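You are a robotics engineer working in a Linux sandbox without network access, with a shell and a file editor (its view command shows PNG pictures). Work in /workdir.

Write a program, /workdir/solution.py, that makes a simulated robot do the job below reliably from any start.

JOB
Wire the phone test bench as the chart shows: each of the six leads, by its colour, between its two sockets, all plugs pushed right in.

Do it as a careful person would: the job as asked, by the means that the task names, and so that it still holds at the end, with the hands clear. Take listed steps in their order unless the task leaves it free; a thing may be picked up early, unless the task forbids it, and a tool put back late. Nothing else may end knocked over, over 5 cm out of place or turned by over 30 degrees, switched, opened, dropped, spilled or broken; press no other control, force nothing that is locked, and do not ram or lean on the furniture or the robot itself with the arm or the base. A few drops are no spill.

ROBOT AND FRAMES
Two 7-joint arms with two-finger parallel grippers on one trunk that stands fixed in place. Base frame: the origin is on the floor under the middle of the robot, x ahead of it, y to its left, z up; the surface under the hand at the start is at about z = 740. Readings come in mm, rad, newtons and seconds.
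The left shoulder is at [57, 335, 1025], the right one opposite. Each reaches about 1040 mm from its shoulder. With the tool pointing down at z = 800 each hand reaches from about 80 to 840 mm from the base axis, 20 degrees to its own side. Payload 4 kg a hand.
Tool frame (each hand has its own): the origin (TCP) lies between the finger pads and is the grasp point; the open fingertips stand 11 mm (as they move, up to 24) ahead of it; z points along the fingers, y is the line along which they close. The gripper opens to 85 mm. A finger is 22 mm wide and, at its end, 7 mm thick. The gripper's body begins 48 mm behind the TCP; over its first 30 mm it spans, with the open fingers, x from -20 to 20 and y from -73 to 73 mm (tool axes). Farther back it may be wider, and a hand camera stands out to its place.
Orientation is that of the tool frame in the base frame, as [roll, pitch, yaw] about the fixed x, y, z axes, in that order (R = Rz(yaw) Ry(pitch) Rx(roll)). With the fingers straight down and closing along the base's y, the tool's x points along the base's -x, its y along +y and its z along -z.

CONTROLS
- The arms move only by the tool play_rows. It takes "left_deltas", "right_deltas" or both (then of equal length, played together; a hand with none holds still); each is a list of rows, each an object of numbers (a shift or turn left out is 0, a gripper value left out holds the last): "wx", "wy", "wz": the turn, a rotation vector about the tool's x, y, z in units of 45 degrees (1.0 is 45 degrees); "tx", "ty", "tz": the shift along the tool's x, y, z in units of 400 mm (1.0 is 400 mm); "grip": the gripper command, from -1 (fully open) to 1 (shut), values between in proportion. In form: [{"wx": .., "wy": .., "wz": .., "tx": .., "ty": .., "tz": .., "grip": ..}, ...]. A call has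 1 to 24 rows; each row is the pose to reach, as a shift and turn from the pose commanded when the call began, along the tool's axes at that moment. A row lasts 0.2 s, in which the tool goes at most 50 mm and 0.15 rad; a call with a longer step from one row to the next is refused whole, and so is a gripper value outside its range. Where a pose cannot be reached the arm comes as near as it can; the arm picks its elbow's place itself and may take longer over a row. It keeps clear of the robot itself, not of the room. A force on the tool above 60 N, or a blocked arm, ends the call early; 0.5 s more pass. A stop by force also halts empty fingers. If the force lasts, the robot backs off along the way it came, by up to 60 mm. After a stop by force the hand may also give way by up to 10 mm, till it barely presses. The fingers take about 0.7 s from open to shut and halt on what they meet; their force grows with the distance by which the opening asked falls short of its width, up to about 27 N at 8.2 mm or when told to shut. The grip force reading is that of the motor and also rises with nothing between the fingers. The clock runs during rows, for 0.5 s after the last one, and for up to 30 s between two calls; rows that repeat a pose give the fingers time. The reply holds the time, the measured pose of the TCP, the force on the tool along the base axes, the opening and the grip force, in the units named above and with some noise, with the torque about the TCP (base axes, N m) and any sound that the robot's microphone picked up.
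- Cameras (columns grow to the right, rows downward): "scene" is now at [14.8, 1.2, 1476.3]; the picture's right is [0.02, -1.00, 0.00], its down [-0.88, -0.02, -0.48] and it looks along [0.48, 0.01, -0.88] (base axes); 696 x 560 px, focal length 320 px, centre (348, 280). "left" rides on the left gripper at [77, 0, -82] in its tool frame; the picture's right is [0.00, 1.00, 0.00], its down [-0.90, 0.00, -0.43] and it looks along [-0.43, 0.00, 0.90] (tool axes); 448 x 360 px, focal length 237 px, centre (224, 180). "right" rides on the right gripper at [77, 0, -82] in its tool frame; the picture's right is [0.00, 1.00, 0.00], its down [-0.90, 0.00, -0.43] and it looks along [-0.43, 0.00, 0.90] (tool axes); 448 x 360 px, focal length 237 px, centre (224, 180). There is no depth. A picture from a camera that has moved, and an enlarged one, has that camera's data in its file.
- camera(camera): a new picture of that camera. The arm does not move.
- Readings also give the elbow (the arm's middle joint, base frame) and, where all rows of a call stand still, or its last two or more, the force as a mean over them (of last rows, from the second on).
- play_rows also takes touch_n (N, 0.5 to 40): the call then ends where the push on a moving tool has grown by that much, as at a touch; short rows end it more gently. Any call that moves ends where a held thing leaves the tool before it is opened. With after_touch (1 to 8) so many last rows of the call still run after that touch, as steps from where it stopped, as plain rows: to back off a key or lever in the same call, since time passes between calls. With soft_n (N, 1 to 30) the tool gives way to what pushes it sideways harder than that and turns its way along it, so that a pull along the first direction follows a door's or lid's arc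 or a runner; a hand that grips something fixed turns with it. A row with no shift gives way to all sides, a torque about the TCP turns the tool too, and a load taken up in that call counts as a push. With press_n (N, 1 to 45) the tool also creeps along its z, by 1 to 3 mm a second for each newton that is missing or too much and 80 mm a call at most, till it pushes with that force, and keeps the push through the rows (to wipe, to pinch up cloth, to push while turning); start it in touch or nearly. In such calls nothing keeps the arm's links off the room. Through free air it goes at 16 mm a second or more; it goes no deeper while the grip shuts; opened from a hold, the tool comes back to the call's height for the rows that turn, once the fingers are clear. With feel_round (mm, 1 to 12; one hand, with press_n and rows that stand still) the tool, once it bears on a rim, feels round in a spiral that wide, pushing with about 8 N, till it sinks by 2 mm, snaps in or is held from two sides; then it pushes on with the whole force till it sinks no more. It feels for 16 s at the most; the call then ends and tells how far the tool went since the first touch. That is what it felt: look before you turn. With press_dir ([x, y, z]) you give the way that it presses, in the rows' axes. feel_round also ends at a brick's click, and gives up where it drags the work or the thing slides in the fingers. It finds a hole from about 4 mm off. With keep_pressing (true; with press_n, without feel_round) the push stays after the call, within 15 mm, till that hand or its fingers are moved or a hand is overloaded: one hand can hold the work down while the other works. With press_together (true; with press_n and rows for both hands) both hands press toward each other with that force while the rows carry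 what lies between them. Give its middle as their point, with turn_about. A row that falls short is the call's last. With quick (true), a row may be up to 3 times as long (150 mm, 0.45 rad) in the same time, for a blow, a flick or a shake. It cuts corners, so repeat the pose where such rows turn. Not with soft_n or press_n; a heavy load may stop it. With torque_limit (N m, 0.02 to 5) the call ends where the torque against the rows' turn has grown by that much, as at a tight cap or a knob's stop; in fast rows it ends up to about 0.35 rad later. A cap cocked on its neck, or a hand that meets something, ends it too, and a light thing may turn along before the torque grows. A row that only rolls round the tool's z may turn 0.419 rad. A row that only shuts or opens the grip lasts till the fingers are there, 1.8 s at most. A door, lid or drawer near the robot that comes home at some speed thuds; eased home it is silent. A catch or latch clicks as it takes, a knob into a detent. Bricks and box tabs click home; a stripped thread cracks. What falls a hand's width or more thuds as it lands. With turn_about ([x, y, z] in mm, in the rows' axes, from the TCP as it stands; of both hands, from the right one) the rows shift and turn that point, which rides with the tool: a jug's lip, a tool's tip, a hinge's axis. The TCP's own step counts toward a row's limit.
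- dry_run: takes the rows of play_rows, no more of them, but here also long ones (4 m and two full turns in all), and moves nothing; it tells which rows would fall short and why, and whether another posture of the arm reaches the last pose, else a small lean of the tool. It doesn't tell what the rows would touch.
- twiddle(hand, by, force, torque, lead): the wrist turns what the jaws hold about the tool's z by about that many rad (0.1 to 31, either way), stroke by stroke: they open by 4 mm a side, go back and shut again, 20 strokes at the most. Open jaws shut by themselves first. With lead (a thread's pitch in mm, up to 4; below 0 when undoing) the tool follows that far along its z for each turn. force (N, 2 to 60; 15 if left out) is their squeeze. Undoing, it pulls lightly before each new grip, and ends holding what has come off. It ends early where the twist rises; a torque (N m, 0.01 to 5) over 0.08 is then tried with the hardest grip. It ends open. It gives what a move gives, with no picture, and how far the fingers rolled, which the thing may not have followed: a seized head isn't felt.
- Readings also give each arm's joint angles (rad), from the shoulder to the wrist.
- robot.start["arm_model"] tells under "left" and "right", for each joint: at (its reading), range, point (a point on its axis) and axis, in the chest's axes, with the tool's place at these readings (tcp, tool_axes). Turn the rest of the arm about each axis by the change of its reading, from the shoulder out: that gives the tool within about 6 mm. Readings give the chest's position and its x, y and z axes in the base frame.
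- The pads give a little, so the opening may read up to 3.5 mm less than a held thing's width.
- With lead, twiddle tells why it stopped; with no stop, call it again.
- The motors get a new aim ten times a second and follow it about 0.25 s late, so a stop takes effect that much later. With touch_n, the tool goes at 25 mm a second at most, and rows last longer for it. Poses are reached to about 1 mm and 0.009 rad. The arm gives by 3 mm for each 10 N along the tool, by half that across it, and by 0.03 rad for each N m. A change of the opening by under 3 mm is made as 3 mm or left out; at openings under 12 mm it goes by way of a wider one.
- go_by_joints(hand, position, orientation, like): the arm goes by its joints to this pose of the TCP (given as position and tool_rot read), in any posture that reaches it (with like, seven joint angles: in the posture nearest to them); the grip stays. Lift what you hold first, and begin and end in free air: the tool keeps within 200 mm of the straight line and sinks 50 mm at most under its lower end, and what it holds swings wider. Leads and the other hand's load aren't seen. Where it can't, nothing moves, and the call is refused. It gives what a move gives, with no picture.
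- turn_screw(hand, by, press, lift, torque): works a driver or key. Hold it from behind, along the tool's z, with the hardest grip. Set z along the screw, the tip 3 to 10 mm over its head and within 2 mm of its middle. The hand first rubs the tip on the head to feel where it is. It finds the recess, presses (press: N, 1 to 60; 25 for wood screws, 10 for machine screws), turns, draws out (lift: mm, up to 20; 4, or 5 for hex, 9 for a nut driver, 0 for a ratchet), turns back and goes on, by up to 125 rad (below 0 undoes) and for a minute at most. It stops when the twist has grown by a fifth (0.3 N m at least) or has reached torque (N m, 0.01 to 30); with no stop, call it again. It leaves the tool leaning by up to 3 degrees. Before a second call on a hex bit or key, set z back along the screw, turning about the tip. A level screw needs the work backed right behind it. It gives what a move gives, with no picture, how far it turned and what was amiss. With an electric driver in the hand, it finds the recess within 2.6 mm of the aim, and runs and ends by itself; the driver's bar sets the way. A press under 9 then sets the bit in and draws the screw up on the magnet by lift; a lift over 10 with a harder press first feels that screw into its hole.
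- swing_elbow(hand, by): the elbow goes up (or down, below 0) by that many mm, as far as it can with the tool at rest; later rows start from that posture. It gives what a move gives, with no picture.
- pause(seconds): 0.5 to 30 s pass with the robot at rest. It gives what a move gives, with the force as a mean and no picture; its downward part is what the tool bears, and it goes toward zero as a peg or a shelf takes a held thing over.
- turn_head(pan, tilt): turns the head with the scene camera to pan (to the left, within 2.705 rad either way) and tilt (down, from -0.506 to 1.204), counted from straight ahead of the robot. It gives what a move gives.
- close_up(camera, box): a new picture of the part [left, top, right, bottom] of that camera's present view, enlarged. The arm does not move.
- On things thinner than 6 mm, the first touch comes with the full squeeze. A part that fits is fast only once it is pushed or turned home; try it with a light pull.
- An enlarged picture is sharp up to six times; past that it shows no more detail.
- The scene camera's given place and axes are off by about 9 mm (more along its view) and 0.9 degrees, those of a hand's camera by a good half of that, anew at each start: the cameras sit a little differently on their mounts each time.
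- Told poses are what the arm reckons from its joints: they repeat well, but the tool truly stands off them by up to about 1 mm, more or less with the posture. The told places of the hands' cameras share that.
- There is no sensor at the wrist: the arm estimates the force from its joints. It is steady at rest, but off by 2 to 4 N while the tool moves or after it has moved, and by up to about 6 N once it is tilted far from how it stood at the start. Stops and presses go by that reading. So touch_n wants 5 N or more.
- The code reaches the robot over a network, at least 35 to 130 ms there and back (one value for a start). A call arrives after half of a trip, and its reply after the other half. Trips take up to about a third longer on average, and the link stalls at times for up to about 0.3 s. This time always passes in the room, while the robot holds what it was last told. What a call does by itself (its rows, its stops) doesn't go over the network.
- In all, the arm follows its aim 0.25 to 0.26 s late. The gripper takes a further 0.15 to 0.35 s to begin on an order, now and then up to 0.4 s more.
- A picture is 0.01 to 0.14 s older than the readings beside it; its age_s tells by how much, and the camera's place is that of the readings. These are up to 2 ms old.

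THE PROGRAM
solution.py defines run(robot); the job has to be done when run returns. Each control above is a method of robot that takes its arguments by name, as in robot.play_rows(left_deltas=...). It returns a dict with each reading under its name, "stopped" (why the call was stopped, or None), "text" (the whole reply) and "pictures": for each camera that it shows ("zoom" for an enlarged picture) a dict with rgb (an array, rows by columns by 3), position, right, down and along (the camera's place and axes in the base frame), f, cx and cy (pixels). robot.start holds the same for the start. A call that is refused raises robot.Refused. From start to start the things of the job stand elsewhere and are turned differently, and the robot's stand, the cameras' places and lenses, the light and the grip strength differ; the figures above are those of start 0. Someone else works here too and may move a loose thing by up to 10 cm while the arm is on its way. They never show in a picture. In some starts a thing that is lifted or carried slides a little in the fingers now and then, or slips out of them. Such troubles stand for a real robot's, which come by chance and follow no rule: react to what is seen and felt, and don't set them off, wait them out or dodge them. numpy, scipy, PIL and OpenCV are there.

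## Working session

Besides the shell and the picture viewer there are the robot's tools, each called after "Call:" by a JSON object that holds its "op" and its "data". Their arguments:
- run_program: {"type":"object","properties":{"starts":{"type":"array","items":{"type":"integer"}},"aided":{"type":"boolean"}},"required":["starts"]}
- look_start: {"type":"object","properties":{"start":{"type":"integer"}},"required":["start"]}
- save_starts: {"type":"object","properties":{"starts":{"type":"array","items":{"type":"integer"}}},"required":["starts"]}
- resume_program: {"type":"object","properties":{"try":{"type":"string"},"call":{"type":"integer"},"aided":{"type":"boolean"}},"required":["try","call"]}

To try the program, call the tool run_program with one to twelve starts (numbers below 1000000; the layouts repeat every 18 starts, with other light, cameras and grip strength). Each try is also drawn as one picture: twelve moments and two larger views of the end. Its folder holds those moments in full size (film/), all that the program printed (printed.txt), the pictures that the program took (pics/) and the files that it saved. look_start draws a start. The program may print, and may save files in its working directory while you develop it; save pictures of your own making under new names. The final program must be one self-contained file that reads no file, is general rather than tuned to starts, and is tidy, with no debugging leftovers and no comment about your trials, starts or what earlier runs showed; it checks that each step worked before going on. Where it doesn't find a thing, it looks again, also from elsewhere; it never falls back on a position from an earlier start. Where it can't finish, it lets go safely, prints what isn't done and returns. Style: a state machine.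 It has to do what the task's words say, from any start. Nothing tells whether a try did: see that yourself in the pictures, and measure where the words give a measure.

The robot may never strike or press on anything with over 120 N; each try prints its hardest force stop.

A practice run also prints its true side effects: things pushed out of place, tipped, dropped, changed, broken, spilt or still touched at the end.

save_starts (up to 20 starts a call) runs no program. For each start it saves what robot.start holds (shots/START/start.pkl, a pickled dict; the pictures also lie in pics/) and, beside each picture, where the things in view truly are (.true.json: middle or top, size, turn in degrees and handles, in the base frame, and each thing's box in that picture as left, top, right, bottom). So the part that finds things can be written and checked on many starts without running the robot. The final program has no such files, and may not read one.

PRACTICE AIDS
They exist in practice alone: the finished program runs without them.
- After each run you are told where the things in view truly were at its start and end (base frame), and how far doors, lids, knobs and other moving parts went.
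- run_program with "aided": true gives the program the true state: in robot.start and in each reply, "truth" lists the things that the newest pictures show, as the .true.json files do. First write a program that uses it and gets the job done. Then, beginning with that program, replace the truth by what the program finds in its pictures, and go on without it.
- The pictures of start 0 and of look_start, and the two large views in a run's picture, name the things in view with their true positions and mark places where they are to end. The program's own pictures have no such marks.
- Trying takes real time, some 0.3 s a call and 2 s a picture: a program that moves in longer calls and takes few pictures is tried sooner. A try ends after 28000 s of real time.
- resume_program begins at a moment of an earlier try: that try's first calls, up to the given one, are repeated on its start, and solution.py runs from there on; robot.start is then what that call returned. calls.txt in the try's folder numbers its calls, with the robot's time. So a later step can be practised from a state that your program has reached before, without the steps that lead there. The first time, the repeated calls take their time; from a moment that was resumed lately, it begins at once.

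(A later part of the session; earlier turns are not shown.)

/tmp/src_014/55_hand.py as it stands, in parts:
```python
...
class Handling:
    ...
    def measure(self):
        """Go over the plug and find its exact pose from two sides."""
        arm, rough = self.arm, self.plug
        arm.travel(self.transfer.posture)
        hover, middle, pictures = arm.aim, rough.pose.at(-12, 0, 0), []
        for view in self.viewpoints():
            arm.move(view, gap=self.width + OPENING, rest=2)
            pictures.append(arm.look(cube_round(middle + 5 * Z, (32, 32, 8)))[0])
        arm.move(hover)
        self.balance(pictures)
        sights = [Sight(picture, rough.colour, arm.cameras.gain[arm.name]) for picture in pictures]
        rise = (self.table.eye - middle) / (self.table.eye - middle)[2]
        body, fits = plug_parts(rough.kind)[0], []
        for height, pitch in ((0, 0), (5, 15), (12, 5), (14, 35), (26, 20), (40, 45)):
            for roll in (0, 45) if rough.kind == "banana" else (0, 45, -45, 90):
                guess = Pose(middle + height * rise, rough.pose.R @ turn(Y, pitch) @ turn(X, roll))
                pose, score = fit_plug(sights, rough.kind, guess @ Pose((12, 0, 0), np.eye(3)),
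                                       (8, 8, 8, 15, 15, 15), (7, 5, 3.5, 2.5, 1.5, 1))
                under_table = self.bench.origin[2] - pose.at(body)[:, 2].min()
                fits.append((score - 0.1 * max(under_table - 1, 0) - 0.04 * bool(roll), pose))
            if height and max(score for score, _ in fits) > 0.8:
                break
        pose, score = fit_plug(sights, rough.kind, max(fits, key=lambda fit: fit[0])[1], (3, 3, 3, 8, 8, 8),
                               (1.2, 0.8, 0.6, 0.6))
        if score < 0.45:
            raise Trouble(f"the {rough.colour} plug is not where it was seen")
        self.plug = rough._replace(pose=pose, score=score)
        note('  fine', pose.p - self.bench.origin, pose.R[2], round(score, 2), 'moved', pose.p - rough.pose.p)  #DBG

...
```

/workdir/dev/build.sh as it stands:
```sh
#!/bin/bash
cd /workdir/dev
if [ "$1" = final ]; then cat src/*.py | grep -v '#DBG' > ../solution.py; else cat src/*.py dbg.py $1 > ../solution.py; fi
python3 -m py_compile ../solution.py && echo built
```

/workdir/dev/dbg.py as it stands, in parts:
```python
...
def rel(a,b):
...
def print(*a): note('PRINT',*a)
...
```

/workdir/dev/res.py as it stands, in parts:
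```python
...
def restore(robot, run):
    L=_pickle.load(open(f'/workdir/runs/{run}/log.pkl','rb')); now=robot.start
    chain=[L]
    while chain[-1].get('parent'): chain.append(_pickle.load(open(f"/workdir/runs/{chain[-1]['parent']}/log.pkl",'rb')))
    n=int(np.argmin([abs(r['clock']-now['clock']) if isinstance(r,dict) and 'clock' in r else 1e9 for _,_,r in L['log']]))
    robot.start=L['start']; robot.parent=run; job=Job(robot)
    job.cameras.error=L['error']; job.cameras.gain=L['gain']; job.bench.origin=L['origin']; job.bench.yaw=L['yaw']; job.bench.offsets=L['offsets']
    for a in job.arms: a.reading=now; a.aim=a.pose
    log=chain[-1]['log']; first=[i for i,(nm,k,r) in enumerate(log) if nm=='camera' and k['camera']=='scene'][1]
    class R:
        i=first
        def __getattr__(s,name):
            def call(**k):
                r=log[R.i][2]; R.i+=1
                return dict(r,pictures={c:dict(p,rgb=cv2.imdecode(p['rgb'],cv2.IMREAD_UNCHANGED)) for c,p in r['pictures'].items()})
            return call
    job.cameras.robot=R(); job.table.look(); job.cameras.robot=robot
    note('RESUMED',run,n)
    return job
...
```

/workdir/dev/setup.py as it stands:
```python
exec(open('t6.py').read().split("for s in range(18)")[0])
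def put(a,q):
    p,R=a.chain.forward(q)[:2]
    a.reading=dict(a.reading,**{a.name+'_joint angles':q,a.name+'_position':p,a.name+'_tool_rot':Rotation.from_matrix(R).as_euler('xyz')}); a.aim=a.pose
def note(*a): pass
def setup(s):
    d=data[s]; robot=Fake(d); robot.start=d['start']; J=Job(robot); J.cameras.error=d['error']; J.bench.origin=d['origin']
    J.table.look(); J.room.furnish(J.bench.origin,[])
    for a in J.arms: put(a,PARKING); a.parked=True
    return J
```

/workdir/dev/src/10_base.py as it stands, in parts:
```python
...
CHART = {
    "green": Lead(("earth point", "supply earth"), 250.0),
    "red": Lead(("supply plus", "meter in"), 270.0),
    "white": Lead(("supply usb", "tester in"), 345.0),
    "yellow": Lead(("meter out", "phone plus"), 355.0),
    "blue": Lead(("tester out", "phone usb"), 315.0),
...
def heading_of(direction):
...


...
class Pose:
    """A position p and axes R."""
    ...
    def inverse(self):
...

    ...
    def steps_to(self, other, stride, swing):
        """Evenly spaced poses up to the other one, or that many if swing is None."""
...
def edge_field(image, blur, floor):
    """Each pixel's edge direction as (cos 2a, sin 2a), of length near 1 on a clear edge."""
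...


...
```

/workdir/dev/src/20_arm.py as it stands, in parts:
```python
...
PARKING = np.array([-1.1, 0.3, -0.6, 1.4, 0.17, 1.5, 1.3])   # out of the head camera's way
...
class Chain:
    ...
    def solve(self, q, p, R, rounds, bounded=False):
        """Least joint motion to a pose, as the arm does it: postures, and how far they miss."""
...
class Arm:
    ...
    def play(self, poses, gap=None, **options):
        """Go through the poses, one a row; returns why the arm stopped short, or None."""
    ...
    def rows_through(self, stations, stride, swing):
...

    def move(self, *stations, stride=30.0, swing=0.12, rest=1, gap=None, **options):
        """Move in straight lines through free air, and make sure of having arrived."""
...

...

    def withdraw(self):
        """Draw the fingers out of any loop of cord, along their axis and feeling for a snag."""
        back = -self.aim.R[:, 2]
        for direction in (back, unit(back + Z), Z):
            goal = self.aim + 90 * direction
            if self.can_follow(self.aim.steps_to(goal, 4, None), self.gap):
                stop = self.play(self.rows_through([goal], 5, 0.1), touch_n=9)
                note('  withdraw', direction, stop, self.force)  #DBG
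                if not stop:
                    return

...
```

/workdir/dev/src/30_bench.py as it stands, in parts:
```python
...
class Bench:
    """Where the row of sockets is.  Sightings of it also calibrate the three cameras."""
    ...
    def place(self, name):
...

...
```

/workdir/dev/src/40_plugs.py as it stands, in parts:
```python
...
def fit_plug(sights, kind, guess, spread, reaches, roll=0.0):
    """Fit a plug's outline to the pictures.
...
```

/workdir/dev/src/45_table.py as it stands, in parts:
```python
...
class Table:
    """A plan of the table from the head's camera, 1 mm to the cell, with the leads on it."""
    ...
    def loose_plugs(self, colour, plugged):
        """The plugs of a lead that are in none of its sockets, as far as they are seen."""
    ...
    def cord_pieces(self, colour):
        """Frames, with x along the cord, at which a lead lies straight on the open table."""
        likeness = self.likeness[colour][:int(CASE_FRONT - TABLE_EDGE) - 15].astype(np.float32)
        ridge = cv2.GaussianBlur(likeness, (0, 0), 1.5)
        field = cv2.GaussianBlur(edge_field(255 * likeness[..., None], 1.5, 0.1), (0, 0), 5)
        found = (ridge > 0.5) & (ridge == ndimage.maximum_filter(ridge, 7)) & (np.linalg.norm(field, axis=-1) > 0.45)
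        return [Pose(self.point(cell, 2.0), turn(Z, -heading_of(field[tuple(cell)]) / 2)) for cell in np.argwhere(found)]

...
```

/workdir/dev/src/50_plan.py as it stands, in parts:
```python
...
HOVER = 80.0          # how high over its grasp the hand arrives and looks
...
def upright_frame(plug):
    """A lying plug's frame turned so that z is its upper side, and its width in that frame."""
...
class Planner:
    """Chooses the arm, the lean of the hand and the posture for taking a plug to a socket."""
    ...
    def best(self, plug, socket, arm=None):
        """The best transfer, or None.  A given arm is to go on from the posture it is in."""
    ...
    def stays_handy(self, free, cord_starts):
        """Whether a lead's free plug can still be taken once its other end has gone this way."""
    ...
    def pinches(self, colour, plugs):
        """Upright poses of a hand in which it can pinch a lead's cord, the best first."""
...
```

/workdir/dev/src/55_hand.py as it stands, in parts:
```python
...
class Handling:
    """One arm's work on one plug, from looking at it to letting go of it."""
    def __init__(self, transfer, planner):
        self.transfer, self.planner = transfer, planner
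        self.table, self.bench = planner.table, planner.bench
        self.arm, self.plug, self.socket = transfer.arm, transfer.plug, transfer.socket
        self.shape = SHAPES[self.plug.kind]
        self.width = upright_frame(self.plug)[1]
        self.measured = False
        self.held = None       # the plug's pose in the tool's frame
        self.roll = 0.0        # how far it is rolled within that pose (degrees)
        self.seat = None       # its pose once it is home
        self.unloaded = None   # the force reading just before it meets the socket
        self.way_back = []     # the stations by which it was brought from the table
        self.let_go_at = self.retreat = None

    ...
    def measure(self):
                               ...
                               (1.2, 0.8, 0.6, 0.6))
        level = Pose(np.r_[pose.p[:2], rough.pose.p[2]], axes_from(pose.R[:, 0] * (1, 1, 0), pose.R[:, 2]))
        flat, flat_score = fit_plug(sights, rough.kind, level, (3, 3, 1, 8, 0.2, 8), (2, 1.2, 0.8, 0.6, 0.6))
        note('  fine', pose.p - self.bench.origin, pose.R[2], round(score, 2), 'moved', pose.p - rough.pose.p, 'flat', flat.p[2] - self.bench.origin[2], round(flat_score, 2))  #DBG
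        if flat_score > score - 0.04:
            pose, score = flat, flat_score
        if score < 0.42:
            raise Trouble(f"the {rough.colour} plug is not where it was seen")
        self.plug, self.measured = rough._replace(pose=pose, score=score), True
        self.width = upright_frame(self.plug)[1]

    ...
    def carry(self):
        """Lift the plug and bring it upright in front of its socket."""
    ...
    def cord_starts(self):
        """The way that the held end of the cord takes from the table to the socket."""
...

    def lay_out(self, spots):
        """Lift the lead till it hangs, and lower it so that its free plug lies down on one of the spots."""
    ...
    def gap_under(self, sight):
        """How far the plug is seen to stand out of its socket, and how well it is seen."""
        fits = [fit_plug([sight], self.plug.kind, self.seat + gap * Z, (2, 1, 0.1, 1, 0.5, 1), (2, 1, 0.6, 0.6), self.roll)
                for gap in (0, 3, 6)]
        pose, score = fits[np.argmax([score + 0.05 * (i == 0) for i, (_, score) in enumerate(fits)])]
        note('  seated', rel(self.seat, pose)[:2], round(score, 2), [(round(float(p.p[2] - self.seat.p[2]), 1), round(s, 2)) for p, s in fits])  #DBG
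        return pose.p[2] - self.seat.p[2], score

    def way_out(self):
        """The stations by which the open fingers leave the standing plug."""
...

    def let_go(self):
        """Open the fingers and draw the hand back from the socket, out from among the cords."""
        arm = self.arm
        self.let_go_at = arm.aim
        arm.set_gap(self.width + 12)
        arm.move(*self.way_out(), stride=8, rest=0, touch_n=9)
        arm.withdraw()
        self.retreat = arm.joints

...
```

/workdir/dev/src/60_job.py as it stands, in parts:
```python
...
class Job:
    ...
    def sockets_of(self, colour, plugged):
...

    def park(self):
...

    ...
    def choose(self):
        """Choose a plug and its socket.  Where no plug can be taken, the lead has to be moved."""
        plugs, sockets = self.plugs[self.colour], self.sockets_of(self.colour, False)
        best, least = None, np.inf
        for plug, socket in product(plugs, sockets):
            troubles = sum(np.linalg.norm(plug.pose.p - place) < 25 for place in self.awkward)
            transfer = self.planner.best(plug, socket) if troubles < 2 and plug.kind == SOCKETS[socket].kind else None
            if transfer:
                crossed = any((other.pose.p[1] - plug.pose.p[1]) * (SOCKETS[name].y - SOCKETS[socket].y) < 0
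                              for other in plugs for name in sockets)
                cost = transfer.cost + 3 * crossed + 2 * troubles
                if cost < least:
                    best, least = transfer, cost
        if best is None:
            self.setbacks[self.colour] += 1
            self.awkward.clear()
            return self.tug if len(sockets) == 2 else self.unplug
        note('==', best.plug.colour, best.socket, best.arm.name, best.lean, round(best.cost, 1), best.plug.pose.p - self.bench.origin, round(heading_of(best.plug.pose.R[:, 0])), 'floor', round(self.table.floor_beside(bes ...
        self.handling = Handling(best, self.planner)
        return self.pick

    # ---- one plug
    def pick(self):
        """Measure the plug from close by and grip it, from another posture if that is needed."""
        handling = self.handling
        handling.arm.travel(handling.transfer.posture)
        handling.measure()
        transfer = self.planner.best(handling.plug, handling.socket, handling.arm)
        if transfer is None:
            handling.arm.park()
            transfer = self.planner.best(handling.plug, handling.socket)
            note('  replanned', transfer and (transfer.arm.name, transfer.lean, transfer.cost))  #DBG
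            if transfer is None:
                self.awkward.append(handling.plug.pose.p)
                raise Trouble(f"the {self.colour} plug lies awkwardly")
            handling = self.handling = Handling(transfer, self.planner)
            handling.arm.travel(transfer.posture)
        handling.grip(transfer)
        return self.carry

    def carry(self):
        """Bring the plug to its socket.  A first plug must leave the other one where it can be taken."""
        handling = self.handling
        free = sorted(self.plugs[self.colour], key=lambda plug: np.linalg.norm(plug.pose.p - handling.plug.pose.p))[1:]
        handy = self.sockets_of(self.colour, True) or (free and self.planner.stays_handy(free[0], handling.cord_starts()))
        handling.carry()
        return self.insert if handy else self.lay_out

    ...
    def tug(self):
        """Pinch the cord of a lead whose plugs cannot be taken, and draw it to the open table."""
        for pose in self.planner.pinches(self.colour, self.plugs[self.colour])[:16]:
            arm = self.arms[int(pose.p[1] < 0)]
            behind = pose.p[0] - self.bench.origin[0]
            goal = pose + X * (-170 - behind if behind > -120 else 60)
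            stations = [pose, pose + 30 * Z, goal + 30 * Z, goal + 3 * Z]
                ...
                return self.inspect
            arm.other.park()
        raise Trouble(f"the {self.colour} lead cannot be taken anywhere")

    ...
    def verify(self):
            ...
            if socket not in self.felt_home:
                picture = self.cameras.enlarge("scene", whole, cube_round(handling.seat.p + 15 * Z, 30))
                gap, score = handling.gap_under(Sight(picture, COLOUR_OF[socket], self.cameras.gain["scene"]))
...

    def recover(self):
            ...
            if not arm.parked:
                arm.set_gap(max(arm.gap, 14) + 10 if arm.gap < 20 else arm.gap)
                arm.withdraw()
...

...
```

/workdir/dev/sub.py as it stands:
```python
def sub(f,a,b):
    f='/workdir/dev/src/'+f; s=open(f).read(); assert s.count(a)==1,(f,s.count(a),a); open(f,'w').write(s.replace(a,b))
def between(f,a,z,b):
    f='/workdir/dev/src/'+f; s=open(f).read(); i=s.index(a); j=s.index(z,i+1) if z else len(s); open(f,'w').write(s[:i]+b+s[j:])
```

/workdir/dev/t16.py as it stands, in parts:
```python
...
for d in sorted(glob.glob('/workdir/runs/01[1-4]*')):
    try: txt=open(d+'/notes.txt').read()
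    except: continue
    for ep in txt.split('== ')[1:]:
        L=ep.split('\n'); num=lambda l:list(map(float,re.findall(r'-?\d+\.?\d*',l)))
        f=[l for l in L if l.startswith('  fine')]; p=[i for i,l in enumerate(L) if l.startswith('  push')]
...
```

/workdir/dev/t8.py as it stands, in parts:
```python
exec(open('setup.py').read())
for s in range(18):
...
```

```bash
cd /workdir/dev; python3 - <<'E'
from sub import *
sub('55_hand.py','''        self.measured = False
''','')
sub('55_hand.py','''        self.plug, self.measured = rough._replace(pose=pose, score=score), True
''','''        self.plug = rough._replace(pose=pose, score=score)
''')
sub('55_hand.py','''        arm.move(*self.way_out(), stride=8, rest=0, touch_n=9)
''','''        arm.play(arm.rows_through(self.way_out(), 8, 0.1), touch_n=9)
''')
sub('55_hand.py','''        fits = [fit_plug([sight], self.plug.kind, self.seat + gap * Z, (2, 1, 0.1, 1, 0.5, 1), (2, 1, 0.6, 0.6), self.roll)
                for gap in (0, 3, 6)]''','''        home = Pose(self.bench.place(self.socket), self.seat.R)
        fits = [fit_plug([sight], self.plug.kind, home + gap * Z, (2, 0.3, 0.3, 5, 0.5, 0.5), (2, 1.2, 0.8, 0.8), self.roll)
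                for gap in (0, 3, 6)]''')
sub('55_hand.py','''rel(self.seat, pose)[:2], round(score, 2), [(round(float(p.p[2] - self.seat.p[2]), 1)''','''self.socket, round(pose.p[2] - home.p[2], 1), round(score, 2), [(round(float(p.p[2] - home.p[2]), 1)''')
sub('55_hand.py','return pose.p[2] - self.seat.p[2], score','return pose.p[2] - home.p[2], score')
sub('60_job.py','''        self.handling = Handling(best, self.planner)
''','''        self.handling = Handling(best, self.planner)
        self.plugs[self.colour] = [plug for plug in plugs if plug is not best.plug]
''')
between('60_job.py','        handling = self.handling\n        free =','        handling.carry()','''        handling = self.handling
        handy = self.sockets_of(self.colour, True) or any(self.planner.stays_handy(free, handling.cord_starts())
                                                          for free in self.plugs[self.colour])
''')
sub('60_job.py','''            arm.other.park()
        raise''','''        raise''')
sub('60_job.py','''            behind = pose.p[0]''','''            arm.other.park()
            behind = pose.p[0]''')
sub('60_job.py','max(arm.gap, 14) + 10 if arm.gap < 20 else arm.gap','max(arm.gap, 26)')
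sub('60_job.py','handling.seat.p + 15 * Z','self.bench.place(socket) + 15 * Z')
sub('../setup.py','J.cameras.error=d','J.bench=Bench(J.cameras); J.table=Table(J.cameras,J.bench); J.planner=Planner(J.arms,J.room,J.bench,J.table); J.cameras.error=d')
sub('../res.py','    job.cameras.error=L','    job.bench=Bench(job.cameras); job.table=Table(job.cameras,job.bench); job.planner=Planner(job.arms,job.room,job.bench,job.table)\n    job.cameras.error=L')
E
cat > t17.py <<'E'
exec(open('setup.py').read())
for s in map(int,sys.argv[1:]):
    J=setup(s); print('start',s,J.bench.origin)
    for c in CHART:
        J.colour=c; J.plugs={c:J.table.loose_plugs(c,[])}; P=list(J.plugs[c]); t0=time.time()
        for a in J.arms: put(a,PARKING)
        J.robot.log=[]; J.robot.clock=0
        st=J.choose()
        if st==J.tug:
            pi=J.planner.pinches(c,P); print(' ',c,'TUG',len(pi),[((p.p-J.bench.origin)[:2].round().tolist(),round(heading_of(p.R[:,0]))) for p in pi[:4]]); continue
        h=J.handling; t=h.transfer; h.seat=t.seat; h.held=t.grasp.inverse()@upright_frame(t.plug)[0]
        handy=any(J.planner.stays_handy(f,h.cord_starts()) for f in J.plugs[c])
        q=t.posture; path=[t.grasp+Z*HOVER]
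        for stn in [t.grasp]+t.carry: path+=path[-1].steps_to(stn,6,None)
        for pose in path: q=t.arm.chain.solve(q,pose.p,pose.R,4)[0]
        put(t.arm,q); out=[]
        def note(*a): out.append(a)
        t.arm.move=lambda *a,**k:None
        J.lay_out(); del t.arm.move
        print(' ',c,t.socket,t.arm.name,'handy' if handy else 'LAY',[(a[1][:2].round().tolist(),a[2],a[3]) for a in out if a[0]=='  lay'],round(time.time()-t0,1))
        def note(*a): pass
E
python3 t17.py 3 5 13 16 0
```

```text
start 3 [610.77 -49.79 740.36]
  green supply earth left handy [([-163.0, 382.0], 0, 0)] 1.0
  red supply plus right LAY [([-176.0, 21.0], 0, 0)] 1.8
  white supply usb right handy [([-164.0, -115.0], 0, 0)] 0.7Traceback (most recent call last):
  File "/workdir/dev/t17.py", line 10, in <module>
    pi=J.planner.pinches(c,P); print(' ',c,'TUG',len(pi),[((p.p-J.bench.origin)[:2].round().tolist(),round(heading_of(p.R[:,0]))) for p in pi[:4]]); continue
  File "/workdir/dev/src/50_plan.py", line 148, in pinches
    for piece, flip in product(self.table.cord_pieces(colour), (0, 180)):
                               ~~~~~~~~~~~~~~~~~~~~~~^^^^^^^^
  File "/workdir/dev/src/45_table.py", line 124, in cord_pieces
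    found = (ridge > 0.5) & (ridge == ndimage.maximum_filter(ridge, 7)) & (np.linalg.norm(field, axis=-1) > 0.45)
            ~~~~~~~~~~~~~~~~~~~~~~~~~~~~~~~~~~~~~~~~~~~~~~~~~~~~~~~~~~~~^~~~~~~~~~~~~~~~~~~~~~~~~~~~~~~~~~~~~~~~~
ValueError: operands could not be broadcast together with shapes (233,1161) (233,) 
```

```bash
cd /workdir/dev; python3 - <<'E'
from sub import *
sub('45_table.py','edge_field(255 * likeness[..., None], 1.5, 0.1)','edge_field(np.dstack([100 * likeness ** 2] * 3), 1.5, 0.3)')
E
python3 t17.py 3 5 13 16 0 2>&1 | cut -c1-170
```

```text
start 3 [610.77 -49.79 740.36]
  green supply earth left handy [([-163.0, 382.0], 0, 0)] 1.0
  red supply plus right LAY [([-176.0, 21.0], 0, 0)] 1.8
  white supply usb right handy [([-164.0, -115.0], 0, 0)] 0.7
  yellow TUG 40 [([-62.0, -85.0], 108), ([-62.0, -85.0], -72), ([-53.0, -117.0], 106), ([-53.0, -117.0], -74)]
  blue tester out right handy [([-150.0, -358.0], 0, -35)] 0.4
  black phone minus right handy [([-155.0, 212.0], 20, 0)] 1.2
start 5 [509.77 -49.01 740.67]
  green supply earth left handy [([-163.0, 382.0], 0, 35)] 1.9
  red supply plus right handy [([-128.0, -21.0], 0, 35)] 2.1
  white supply usb right handy [([-196.0, -90.0], 0, 35)] 0.8
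  yellow meter out right handy [([-169.0, -259.0], 0, -35)] 2.1
  blue TUG 52 [([-64.0, -312.0], -94), ([-64.0, -312.0], 86), ([-51.0, -59.0], -84), ([-51.0, -59.0], 96)]
  black supply minus right handy [([-128.0, -186.0], 0, 35)] 5.2
start 13 [710.71  -0.4  739.51]
  green supply earth left handy [([-163.0, 382.0], 0, 0)] 0.9
  red meter in left LAY [([-128.0, 229.0], 0, 0)] 0.9
  white supply usb right handy [([-164.0, -115.0], 0, 0)] 1.0
  yellow phone plus right handy [([-166.0, -408.0], 0, 0)] 2.0
  blue tester out right handy [([-150.0, -358.0], 0, 35)] 0.4
  black supply minus left handy [([-155.0, -270.0], 20, -35)] 1.2
start 16 [559.98 -50.84 739.55]
  green supply earth left handy [([-180.0, 358.0], 0, 35)] 1.2
  red meter in left LAY [([-154.0, 210.0], 0, 0)] 1.9
  white supply usb right handy [([-164.0, -115.0], 0, -35)] 0.7
  yellow meter out right LAY [([-132.0, -280.0], 0, -35)] 1.2
  blue tester out right LAY [([-150.0, -358.0], 0, -35)] 0.8
  black supply minus left handy [([-155.0, -270.0], 20, -35)] 1.1
start 0 [510.46  -0.18 738.93]
  green supply earth left handy [([-163.0, 382.0], 0, 35)] 1.7
  red supply plus left LAY [([-176.0, 21.0], 0, 35)] 1.0
  white supply usb right handy [([-164.0, -115.0], 0, -35)] 0.7
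  yellow phone plus left LAY [([-169.0, 27.0], 0, -35)] 1.0
  blue tester out right handy [([-150.0, 86.0], 0, 35)] 2.0
  black supply minus right handy [([-155.0, -270.0], 0, 0)] 2.3
```

```bash
cd /workdir/dev; cat > sm.py <<'E'
# compact summary of runs: python3 sm.py 012 [-b]   (-b: only episodes that are not plain)
import sys,glob,re
brief='-b' in sys.argv
for d in sorted(glob.glob(f'/workdir/runs/{sys.argv[1]}*')):
    print('#',d.split('/')[-1]); out=''; seated=[]; odd=False; plain=0; last=''
    def flush():
        global plain
        if out and (odd or not brief): print(out)
        elif out: plain+=1
    for l in open(d+'/notes.txt'):
        w=l.split(); v=re.findall(r'-?\d+\.?\d*',l)
        if l.startswith('=='):
            flush(); np_=0; pk=0; odd=False; last=''
            if w[1] in('tug','unplug'): out=l.strip()[3:]; odd=True
            else: out=f'{w[1][:3]} {w[2][:3]}.{w[3][:4]} {w[4][0]}{w[5]} c{w[6]} ({float(v[2]):.0f},{float(v[3]):.0f},{v[5]}) @{w[-2]}'+(' HI' if 'floor 4' in l else '')
        elif l.startswith('  fine'):
            out+=f' f{v[6]}'+(f' z{v[2]}' if float(v[2])>7 else '')+(f' pi{v[3]}/{v[-1]}' if abs(float(v[3]))>0.06 else '')
        elif l.startswith('  hold'):
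            if abs(float(v[0]))>1.5: out+=f' h{float(v[0]):.1f}/{v[6][1:]}'; odd|=abs(float(v[0]))>2.5
        elif l.startswith('  socket') and float(v[3])<0.6: out+=f' s{v[3][1:]}'
        elif l.startswith('  rim') and abs(float(v[0]))>1: out+=f' rim{float(v[0]):.1f}'; odd|=abs(float(v[0]))>2
        elif l.startswith('  lay'): out+=f' LAY({float(v[0]):.0f},{float(v[1]):.0f};{v[3]},{v[4]})'; odd=True
        elif l.startswith(('  tilt','  replanned','  search','  pinched','  regrip')): out+=' '+' '.join(w[:4]); odd=True
        elif l.startswith('  poke'):
            if v[:2]!=(prev if np_ else None): np_+=1
            prev=v[:2]; last=f' p{np_}({float(v[5]):.1f})'; odd|=np_>3
        elif l.startswith('  push'):
            if last: out+=last; last=''
            pk=max(pk,float(v[6])); lp=f' P{-float(v[1]):.1f}/{pk:.0f}N'+('' if w[-1]=='True' else '?'); out=re.sub(r' P[-\d.]+/\d+N\??$','',out)+lp; odd|=pk>26
        elif l.startswith('  seated'): seated.append(f'{w[1][:3]}.{w[2][:3]} {w[3]}/{w[4][1:]}')
        elif l.startswith(('TROUBLE','END','Traceback','PRINT Not','PRINT there')) or 'Error' in l or 'stopped' in l or (l.startswith('  withdraw') and 'None' not in l):
            out+=' !'+(l.strip()[:110].replace('TROUBLE ','') if 'stopped' not in l and 'withdraw' not in l else 'wd' if 'withdraw' in l else 'stop@'+w[2]); odd=True
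    flush()
    if seated: print('  seen:',', '.join(s for s in seated if not brief or abs(float(s.split()[1].split('/')[0]))>1.5 or float('0'+s.split('/')[1])<0.4))
E
./build.sh
```

```text
built
```

Call:
{"op": "run_program", "data": {"starts": [3,5,13,16]}}

```text
start 3: the program ran to its end; ended at 1345 s after 809 calls; force stops 0; side effects: none; picture: runs/016_start3/film.png
truly, at the start (base frame, mm): black lead middle [408.0, -59.0, 743.0]; black plug middle [474.0, 247.0, 745.0], turned -32.0 degrees; black plug middle [392.0, -377.0, 745.0], turned 178.0 degrees; green lead middle [414.0, 234.0, 743.0]; green plug middle [394.0, 382.0, 745.0], turned 7.0 degrees; green plug middle [432.0, 86.0, 745.0], turned -173.0 degrees; white lead middle [437.0, -273.0, 742.0]; white plug middle [431.0, -82.0, 744.0], turned 2.0 degrees; white plug middle [441.0, -466.0, 744.0], turned -179.0 degrees; red lead middle [520.0, 68.0, 744.0]; red plug middle [481.0, 220.0, 745.0], turned -1.0 degrees; red plug middle [579.0, -79.0, 745.0], turned -162.0 degrees; blue lead middle [511.0, -181.0, 742.0]; blue plug middle [498.0, -5.0, 744.0], turned 4.0 degrees; blue plug middle [514.0, -357.0, 744.0], turned -180.0 degrees; yellow lead middle [542.0, -48.0, 742.0]
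truly, at the end (base frame, mm): black lead middle [597.0, -78.0, 805.0]; black plug middle [610.0, 157.0, 815.0], turned 90.0 degrees; black plug middle [610.0, -315.0, 785.0], turned 90.0 degrees; green lead middle [626.0, 260.0, 871.0]; green plug middle [610.0, 285.0, 781.0], turned 91.0 degrees; green plug middle [610.0, 195.0, 815.0], turned 90.0 degrees; white lead middle [608.0, -23.0, 801.0]; white plug middle [610.0, 78.0, 817.0], turned -90.0 degrees; white plug middle [610.0, -144.0, 785.0], turned 90.0 degrees; red lead middle [632.0, 30.0, 877.0]; red plug middle [610.0, 119.0, 815.0], turned 88.0 degrees; red plug middle [610.0, -11.0, 798.0], turned 130.0 degrees; blue lead middle [621.0, -278.0, 869.0]; blue plug middle [610.0, -186.0, 785.0], turned 89.0 degrees; blue plug middle [610.0, -369.0, 788.0], turned 88.0 degrees; yellow lead middle [601.0, -154.0, 790.0]

start 5: the program ran to its end; ended at 1655 s after 1001 calls; force stops 0; side effects: none; picture: runs/016_start5/film.png
truly, at the start (base frame, mm): black lead middle [310.0, -94.0, 742.0]; black plug middle [360.0, 217.0, 746.0], turned -30.0 degrees; black plug middle [296.0, -414.0, 745.0], turned 179.0 degrees; green lead middle [326.0, 225.0, 743.0]; green plug middle [326.0, 375.0, 745.0], turned -1.0 degrees; green plug middle [313.0, 78.0, 749.0], turned 168.0 degrees; white lead middle [348.0, -237.0, 742.0]; white plug middle [338.0, -45.0, 744.0], turned -2.0 degrees; white plug middle [371.0, -427.0, 744.0], turned -172.0 degrees; red lead middle [357.0, 150.0, 743.0]; red plug middle [309.0, 302.0, 746.0], turned 17.0 degrees; red plug middle [405.0, -3.0, 745.0], turned -163.0 degrees; blue lead middle [454.0, -226.0, 742.0]; blue plug middle [460.0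, -49.0, 744.0], turned -2.0 degrees; blue plug middle [445.0, -402.0, 744.0], turned 178.0 degrees; yellow lead middle [420.0, 36.0, 742.0]
truly, at the end (base frame, mm): black lead middle [501.0, -74.0, 806.0]; black plug middle [510.0, 157.0, 815.0], turned 89.0 degrees; black plug middle [510.0, -315.0, 785.0], turned 95.0 degrees; green lead middle [522.0, 235.0, 876.0]; green plug middle [510.0, 285.0, 781.0], turned 90.0 degrees; green plug middle [510.0, 195.0, 815.0], turned 69.0 degrees; white lead middle [516.0, -33.0, 821.0]; white plug middle [510.0, 78.0, 817.0], turned 90.0 degrees; white plug middle [510.0, -144.0, 785.0], turned 90.0 degrees; red lead middle [517.0, 59.0, 827.0]; red plug middle [510.0, 119.0, 815.0], turned 90.0 degrees; red plug middle [510.0, -11.0, 797.0], turned 90.0 degrees; blue lead middle [501.0, -279.0, 795.0]; blue plug middle [510.0, -186.0, 785.0], turned 89.0 degrees; blue plug middle [510.0, -369.0, 788.0], turned 90.0 degrees; yellow lead middle [555.0, -155.0, 834.0]

start 13: the program ran to its end; ended at 1083 s after 631 calls; force stops 0; side effects: none; picture: runs/016_start13/film.png
truly, at the start (base frame, mm): black lead middle [512.0, -23.0, 742.0]; black plug middle [526.0, 296.0, 745.0], turned -3.0 degrees; black plug middle [494.0, -342.0, 745.0], turned 177.0 degrees; green lead middle [543.0, 223.0, 743.0]; green plug middle [554.0, 372.0, 745.0], turned -4.0 degrees; green plug middle [531.0, 74.0, 745.0], turned 176.0 degrees; white lead middle [532.0, -230.0, 742.0]; white plug middle [546.0, -38.0, 744.0], turned -4.0 degrees; white plug middle [516.0, -421.0, 744.0], turned 176.0 degrees; red lead middle [636.0, 239.0, 743.0]; red plug middle [655.0, 397.0, 745.0], turned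 -6.0 degrees; red plug middle [616.0, 80.0, 745.0], turned 177.0 degrees; blue lead middle [591.0, -179.0, 742.0]; blue plug middle [598.0, -2.0, 744.0], turned -2.0 degrees; blue plug middle [582.0, -354.0, 744.0], turned 178.0 degrees; yellow lead middle [632.0, 17.0, 744.0]
truly, at the end (base frame, mm): black lead middle [700.0, -29.0, 807.0]; black plug middle [710.0, 207.0, 815.0], turned 90.0 degrees; black plug middle [710.0, -265.0, 785.0], turned 45.0 degrees; green lead middle [725.0, 311.0, 871.0]; green plug middle [710.0, 335.0, 781.0], turned 91.0 degrees; green plug middle [710.0, 245.0, 815.0], turned 90.0 degrees; white lead middle [714.0, 13.0, 826.0]; white plug middle [710.0, 128.0, 817.0], turned 90.0 degrees; white plug middle [710.0, -94.0, 785.0], turned 90.0 degrees; red lead middle [743.0, 116.0, 865.0]; red plug middle [710.0, 169.0, 815.0], turned 90.0 degrees; red plug middle [710.0, 39.0, 797.0], turned 90.0 degrees; blue lead middle [735.0, -217.0, 857.0]; blue plug middle [710.0, -136.0, 785.0], turned 91.0 degrees; blue plug middle [711.0, -319.0, 789.0], turned 90.0 degrees; yellow lead middle [744.0, -98.0, 869.0]

start 16: the program ran to its end; ended at 997 s after 587 calls; force stops 0; side effects: none; picture: runs/016_start16/film.png
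truly, at the start (base frame, mm): black lead middle [344.0, -107.0, 742.0]; black plug middle [346.0, 213.0, 745.0], turned -1.0 degrees; black plug middle [339.0, -426.0, 745.0], turned 179.0 degrees; green lead middle [372.0, 227.0, 743.0]; green plug middle [368.0, 377.0, 745.0], turned 1.0 degrees; green plug middle [374.0, 78.0, 745.0], turned -179.0 degrees; white lead middle [387.0, -249.0, 742.0]; white plug middle [392.0, -57.0, 744.0], turned -2.0 degrees; white plug middle [379.0, -441.0, 744.0], turned 178.0 degrees; red lead middle [457.0, 190.0, 743.0]; red plug middle [491.0, 345.0, 745.0], turned -13.0 degrees; red plug middle [420.0, 34.0, 745.0], turned 167.0 degrees; blue lead middle [481.0, -283.0, 742.0]; blue plug middle [435.0, -113.0, 744.0], turned 15.0 degrees; blue plug middle [524.0, -454.0, 744.0], turned -165.0 degrees; yellow lead middle [481.0, -53.0, 742.0]
truly, at the end (base frame, mm): black lead middle [550.0, -79.0, 806.0]; black plug middle [560.0, 157.0, 815.0], turned 89.0 degrees; black plug middle [560.0, -315.0, 785.0], turned 45.0 degrees; green lead middle [578.0, 260.0, 870.0]; green plug middle [560.0, 285.0, 781.0], turned 65.0 degrees; green plug middle [560.0, 195.0, 815.0], turned 90.0 degrees; white lead middle [571.0, -32.0, 836.0]; white plug middle [560.0, 78.0, 817.0], turned 90.0 degrees; white plug middle [560.0, -144.0, 785.0], turned 91.0 degrees; red lead middle [590.0, 67.0, 865.0]; red plug middle [560.0, 119.0, 815.0], turned 92.0 degrees; red plug middle [560.0, -11.0, 797.0], turned 90.0 degrees; blue lead middle [572.0, -277.0, 806.0]; blue plug middle [560.0, -186.0, 785.0], turned 91.0 degrees; blue plug middle [560.0, -369.0, 788.0], turned 89.0 degrees; yellow lead middle [598.0, -150.0, 807.0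]
```

```bash
cd /workdir/dev; python3 sm.py 016; cp -r src /tmp/src_016
```

```text
# 016_start13
yel pho.plus r37 c2.0 (-58,-197,-85) @51 f0.92 p1(-1.0) P0.5/17N h-4.0/.43
yel met.out r45 c1.4 (-103,119,110) @96 HI f0.85 pi-0.17/0.52 p1(0.1) P-0.2/29N
red met.in l45 c1.2 (-98,62,-95) @150 f0.85 LAY(-154,210;0,0) tilt -2.0 11.4 10.8 p1(-2.4) P-0.2/16N
red sup.plus l30 c2.6 (-133,243,135) @200 f0.8 p1(-0.8) P-0.0/16N
whi sup.usb r45 c1.2 (-164,-26,85) @244 f0.95 p1(-1.3) P-0.5/16N h-5.4/.2
whi tes.in l45 c2.2 (-124,-166,-120) @290 f0.83 pi-0.12/0.38 !the fingers stand 17.6 mm apart on a plug of 16.0 mm 301
whi tes.in r30 c3.0 (-125,-166,-125) @309 f0.97 pi-0.13/0.52 h-4.0/.29 rim4.9 p1(0.2) P-0.1/15N
blu pho.usb r45 c1.4 (-130,-369,-95) @352 f0.84 h2.1/.4 rim-1.2 p1(-0.4) P1.1/16N
blu tes.out r30 c2.6 (-91,-44,115) @395 f0.91 p1(-0.9) P-0.2/16N
gre sup.eart l45 c1.1 (-181,64,-95) @440 HI f0.88 h-3.2/.4 rim2.4 tilt -1.9 11.1 10.4 p1(-2.4) P-0.0/18N
gre ear.poin l30 c3.9 (-129,381,175) @484 f0.87 pi-0.24/0.52 tilt -1.4 11.3 10.7 p1(-2.0) P0.0/16N
bla sup.minu l45 c1.5 (-183,305,85) @529 f0.56 tilt -2.6 11.5 11.2 p2(-2.7) P0.2/18N
bla pho.minu r45 c1.8 (-218,-311,-105) @577 f0.61 z7.18 rim1.6 p1(0.2) P0.2/15N !END 12 1080.0 1959 cpu 38
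  seen: pho.plu 0.1/.73, met.out -0.2/.58, met.in -0.4/.59, sup.plu 0.1/.67, sup.usb -0.0/.47, tes.in 0.2/.97, pho.usb 1.0/.83, tes.out 0.4/.69, sup.ear -0.6/.72, ear.poi -0.1/.63, sup.min -0.5/.62, pho.min 0.5/.7
# 016_start16
red met.in l45 c1.2 (-143,75,-105) @51 f0.93 LAY(-154,210;0,0) h-3.3/.49 rim2.9 tilt -1.1 11.1 10.3 p1(-1.9) P-0.4/16N
red sup.plus r37 c1.9 (-134,240,145) @100 f0.88 pi-0.12/0.65 h1.9/.6 tilt -1.6 11.2 10.5 p1(-2.2) P-0.1/17N
yel met.out r45 c1.3 (-105,209,100) @143 f0.94 h2.5/.52 LAY(-132,-280;0,-35) rim-1.1 tilt -1.3 11.2 10.2 p1(-2.0) P0.2/16N
yel pho.plus r45 c2.1 (-100,-290,-130) @191 f0.84 p1(-1.5) P0.3/17N
whi sup.usb r45 c1.4 (-167,5,85) @233 f0.97 h-4.2/.3 rim5.1 p1(-0.3) P-0.5/18N h-4.1/.25
whi tes.in l45 c1.3 (-108,-166,-120) @275 f0.84 pi-0.13/0.42 h-4.8/.5 h-2.7/.27 rim8.4 p2(-1.7) P-0.3/15N h-4.8/.23
blu tes.out r45 c1.6 (-130,-50,105) @323 f0.73 h2.0/.55 LAY(-179,-335;0,-35) p1(-0.5) P-0.4/17N
blu pho.usb r53 c2.4 (-159,-359,-145) @369 HI f0.86 rim-1.5 p1(-0.4) P0.4/14N
gre sup.eart l45 c1.5 (-187,117,-90) @411 f0.89 p1(-1.0) P-0.1/18N
gre ear.poin l45 c2.6 (-123,380,160) @452 f0.84 p1(-1.2) P0.1/16N
bla sup.minu r45 c1.4 (-215,274,90) @493 f0.67 p1(-1.0) P-0.0/16N
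bla pho.minu r45 c2.0 (-220,-312,-110) @536 f0.67 p1(-1.4) P-0.2/17N !END 12 994.4 1921 cpu 35
  seen: met.in -0.2/.61, sup.plu -0.8/.56, met.out -0.0/.46, pho.plu -0.8/.67, sup.usb 1.5/.27, tes.in -0.2/.93, tes.out -0.4/.66, pho.usb 0.1/.87, sup.ear -0.3/.64, ear.poi -0.1/.45, sup.min -0.4/.57, pho.min -0.1/.66
# 016_start3
red sup.plus r45 c1.2 (-130,281,90) @55 f0.92 LAY(-176,21;0,0) p1(-0.6) P-0.0/16N h-4.1/.34
red met.in l37 c1.8 (-120,14,-155) @103 HI f0.89 z10.31 !stop@113 !stop@1.5 p3(-0.1) P-3.3/27N h-3.9/.6
tug yellow right [-61.19 -87.72  24.3 ] 108 call 160 265.2 pinched 2.6
whi sup.usb l45 c1.2 (-180,-46,-95) @173 HI f0.7 !the white plug does not enter supply usb 243
yel pho.plus r45 c1.7 (-37,-174,-25) @256 f0.92 LAY(-169,27;0,0) h-3.5/.4 rim4.1 p1(0.4) P-0.0/17N
yel met.out r45 c1.3 (-160,74,120) @304 f0.95 p1(-0.1) P-0.4/17N
blu tes.out r45 c1.4 (-113,58,95) @349 HI f0.78 p1(0.0) P-0.4/17N
blu pho.usb r45 c1.5 (-109,-354,-140) @393 HI f0.86 p3(1.4) P0.1/16N
whi sup.usb l45 c1.2 (-154,-34,-95) @441 f0.78 z8.08 replanned ('right', 53, 3.0565036397329806) !the white plug does not enter supply usb 516
whi sup.usb r45 c1.2 (-151,-6,90) @529 f0.9 z8.47 h-3.6/.41 rim3.3 p3(0.4) P-0.7/16N !stop@576 !stop@577 !wd !stop@578 !wd
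whi tes.in l45 c1.4 (-157,-116,-125) @584 f0.84 p1(-0.3) P-0.7/16N h-4.6/.21
bla sup.minu l45 c1.7 (-129,307,55) @630 f0.6 p1(-0.7) P-0.4/17N
bla pho.minu r45 c1.9 (-216,-311,-105) @673 f0.62 p1(0.4) P-0.1/19N
gre sup.eart l45 c1.2 (-179,127,-85) @715 f0.88 p1(-0.9) P-0.2/16N h-3.6/.42
gre ear.poin l45 c2.6 (-125,379,165) @757 f0.88 p1(0.0) P-0.4/20N !END 12 1342.5 2863 cpu 43
  seen: sup.plu -0.4/.67, met.in 1.6/.71, pho.plu 0.1/.68, met.out 0.6/.66, tes.out -0.6/.74, pho.usb -0.4/.81, sup.usb -0.1/.45, tes.in 0.6/.91, sup.min -0.3/.65, pho.min 0.1/.49, sup.ear -0.3/.66, ear.poi 0.2/.49
# 016_start5
yel pho.plus l45 c1.3 (-88,-128,-90) @51 f0.91 LAY(-139,-17;0,35) h-3.3/.46 rim3.2 p1(-0.9) P-0.4/17N h-4.1/.5
yel met.out r45 c1.3 (-180,52,135) @102 HI f0.91 p1(-0.3) P0.0/16N
whi sup.usb r45 c1.7 (-176,18,90) @145 f0.88 p1(-0.2) P-0.4/17N
whi tes.in l45 c1.3 (-90,-161,-115) @189 HI f0.89 h-3.9/.33 rim3.6 tilt -5.0 6.8 7.0 p4(-3.3) P-0.1/16N h-4.4/.32
tug blue right [ -62.7  -301.87   24.3 ] -96 call 246 410.6 pinched 2.8
blu tes.out l30 c2.6 (-53,-13,60) @259 f0.91 p2(-1.2) P-0.7/18N h-3.6/.59
unplug blue call 309 531.7 regrip 16.0 !PRINT there is no room to lay out the blue lead rim5.0 p1(0.0) P-2.2/22N h-5.0/.59
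unplug blue call 352 618.1 regrip 16.0 h-3.8/.36 !PRINT there is no room to lay out the blue lead rim6.9 p1(-0.2) P-0.1/33N? h-2.9/.62 tilt -5 2.7 3.3 P3.7/37N? tilt 10 3.6 2.8 P2.3/37N? !the blue plug does not snap into tester out 431
red sup.plus r45 c1.3 (-203,362,105) @445 HI f0.94 p1(-0.2) P-0.4/15N
red met.in l45 c1.3 (-113,40,-95) @488 HI f0.75 !the red plug slipped out of the fingers 500
red met.in l45 c1.2 (-128,-7,-125) @508 f0.71 p1(-0.6) P-1.3/15N h-4.8/.46
gre ear.poin r45 c1.7 (-185,433,90) @553 f0.93 p1(-0.2) P-0.3/16N
gre sup.eart l30 c2.7 (-128,155,-150) @600 f0.83 pi-0.29/0.48 p1(-0.2) P0.1/16N
bla sup.minu r45 c1.3 (-128,258,110) @642 f0.66 p1(-0.8) P0.1/14N
bla pho.minu r45 c2.4 (-209,-313,-110) @686 f0.66 p6(-1.6) P-2.1/22N
blu pho.usb r61 c3.3 (-147,-365,-90) @744 f0.76 replanned ('right', 61, 3.3636862707316117) h2.8/.55 LAY(-179,-120;0,35) p1(0.0) P0.0/17N
blu tes.out l37 c1.9 (-147,-116,-160) @793 f0.77 p7(-1.3) P-3.0/22N? h-5.1/.39 tilt -5 4.3 5.1 P3.1/36N? h-5.4/.71 tilt 10 8.2 6.6 P6.6/37N? !the blue plug does not snap into tester out 895 !stop@900 !stop@left !stop@left
unplug blue call 907 1499.1 regrip 12.8 LAY(-179,-120;0,-35) p1(0.2) P0.1/16N
blu tes.out l45 c1.3 (-129,-139,-140) @947 f0.88 h2.3/.53 p1(-0.5) P-0.7/17N !END 12 1653.2 3191 cpu 69
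  seen: pho.plu -0.3/.66, met.out -0.2/.58, sup.usb 1.0/.35, tes.in 0.1/.82, sup.plu -0.3/.66, met.in 0.2/.32, ear.poi 0.2/.52, sup.ear 0.3/.58, sup.min -0.4/.66, pho.min -0.2/.59, pho.usb -0.4/.82, tes.out 0.5/.72
```

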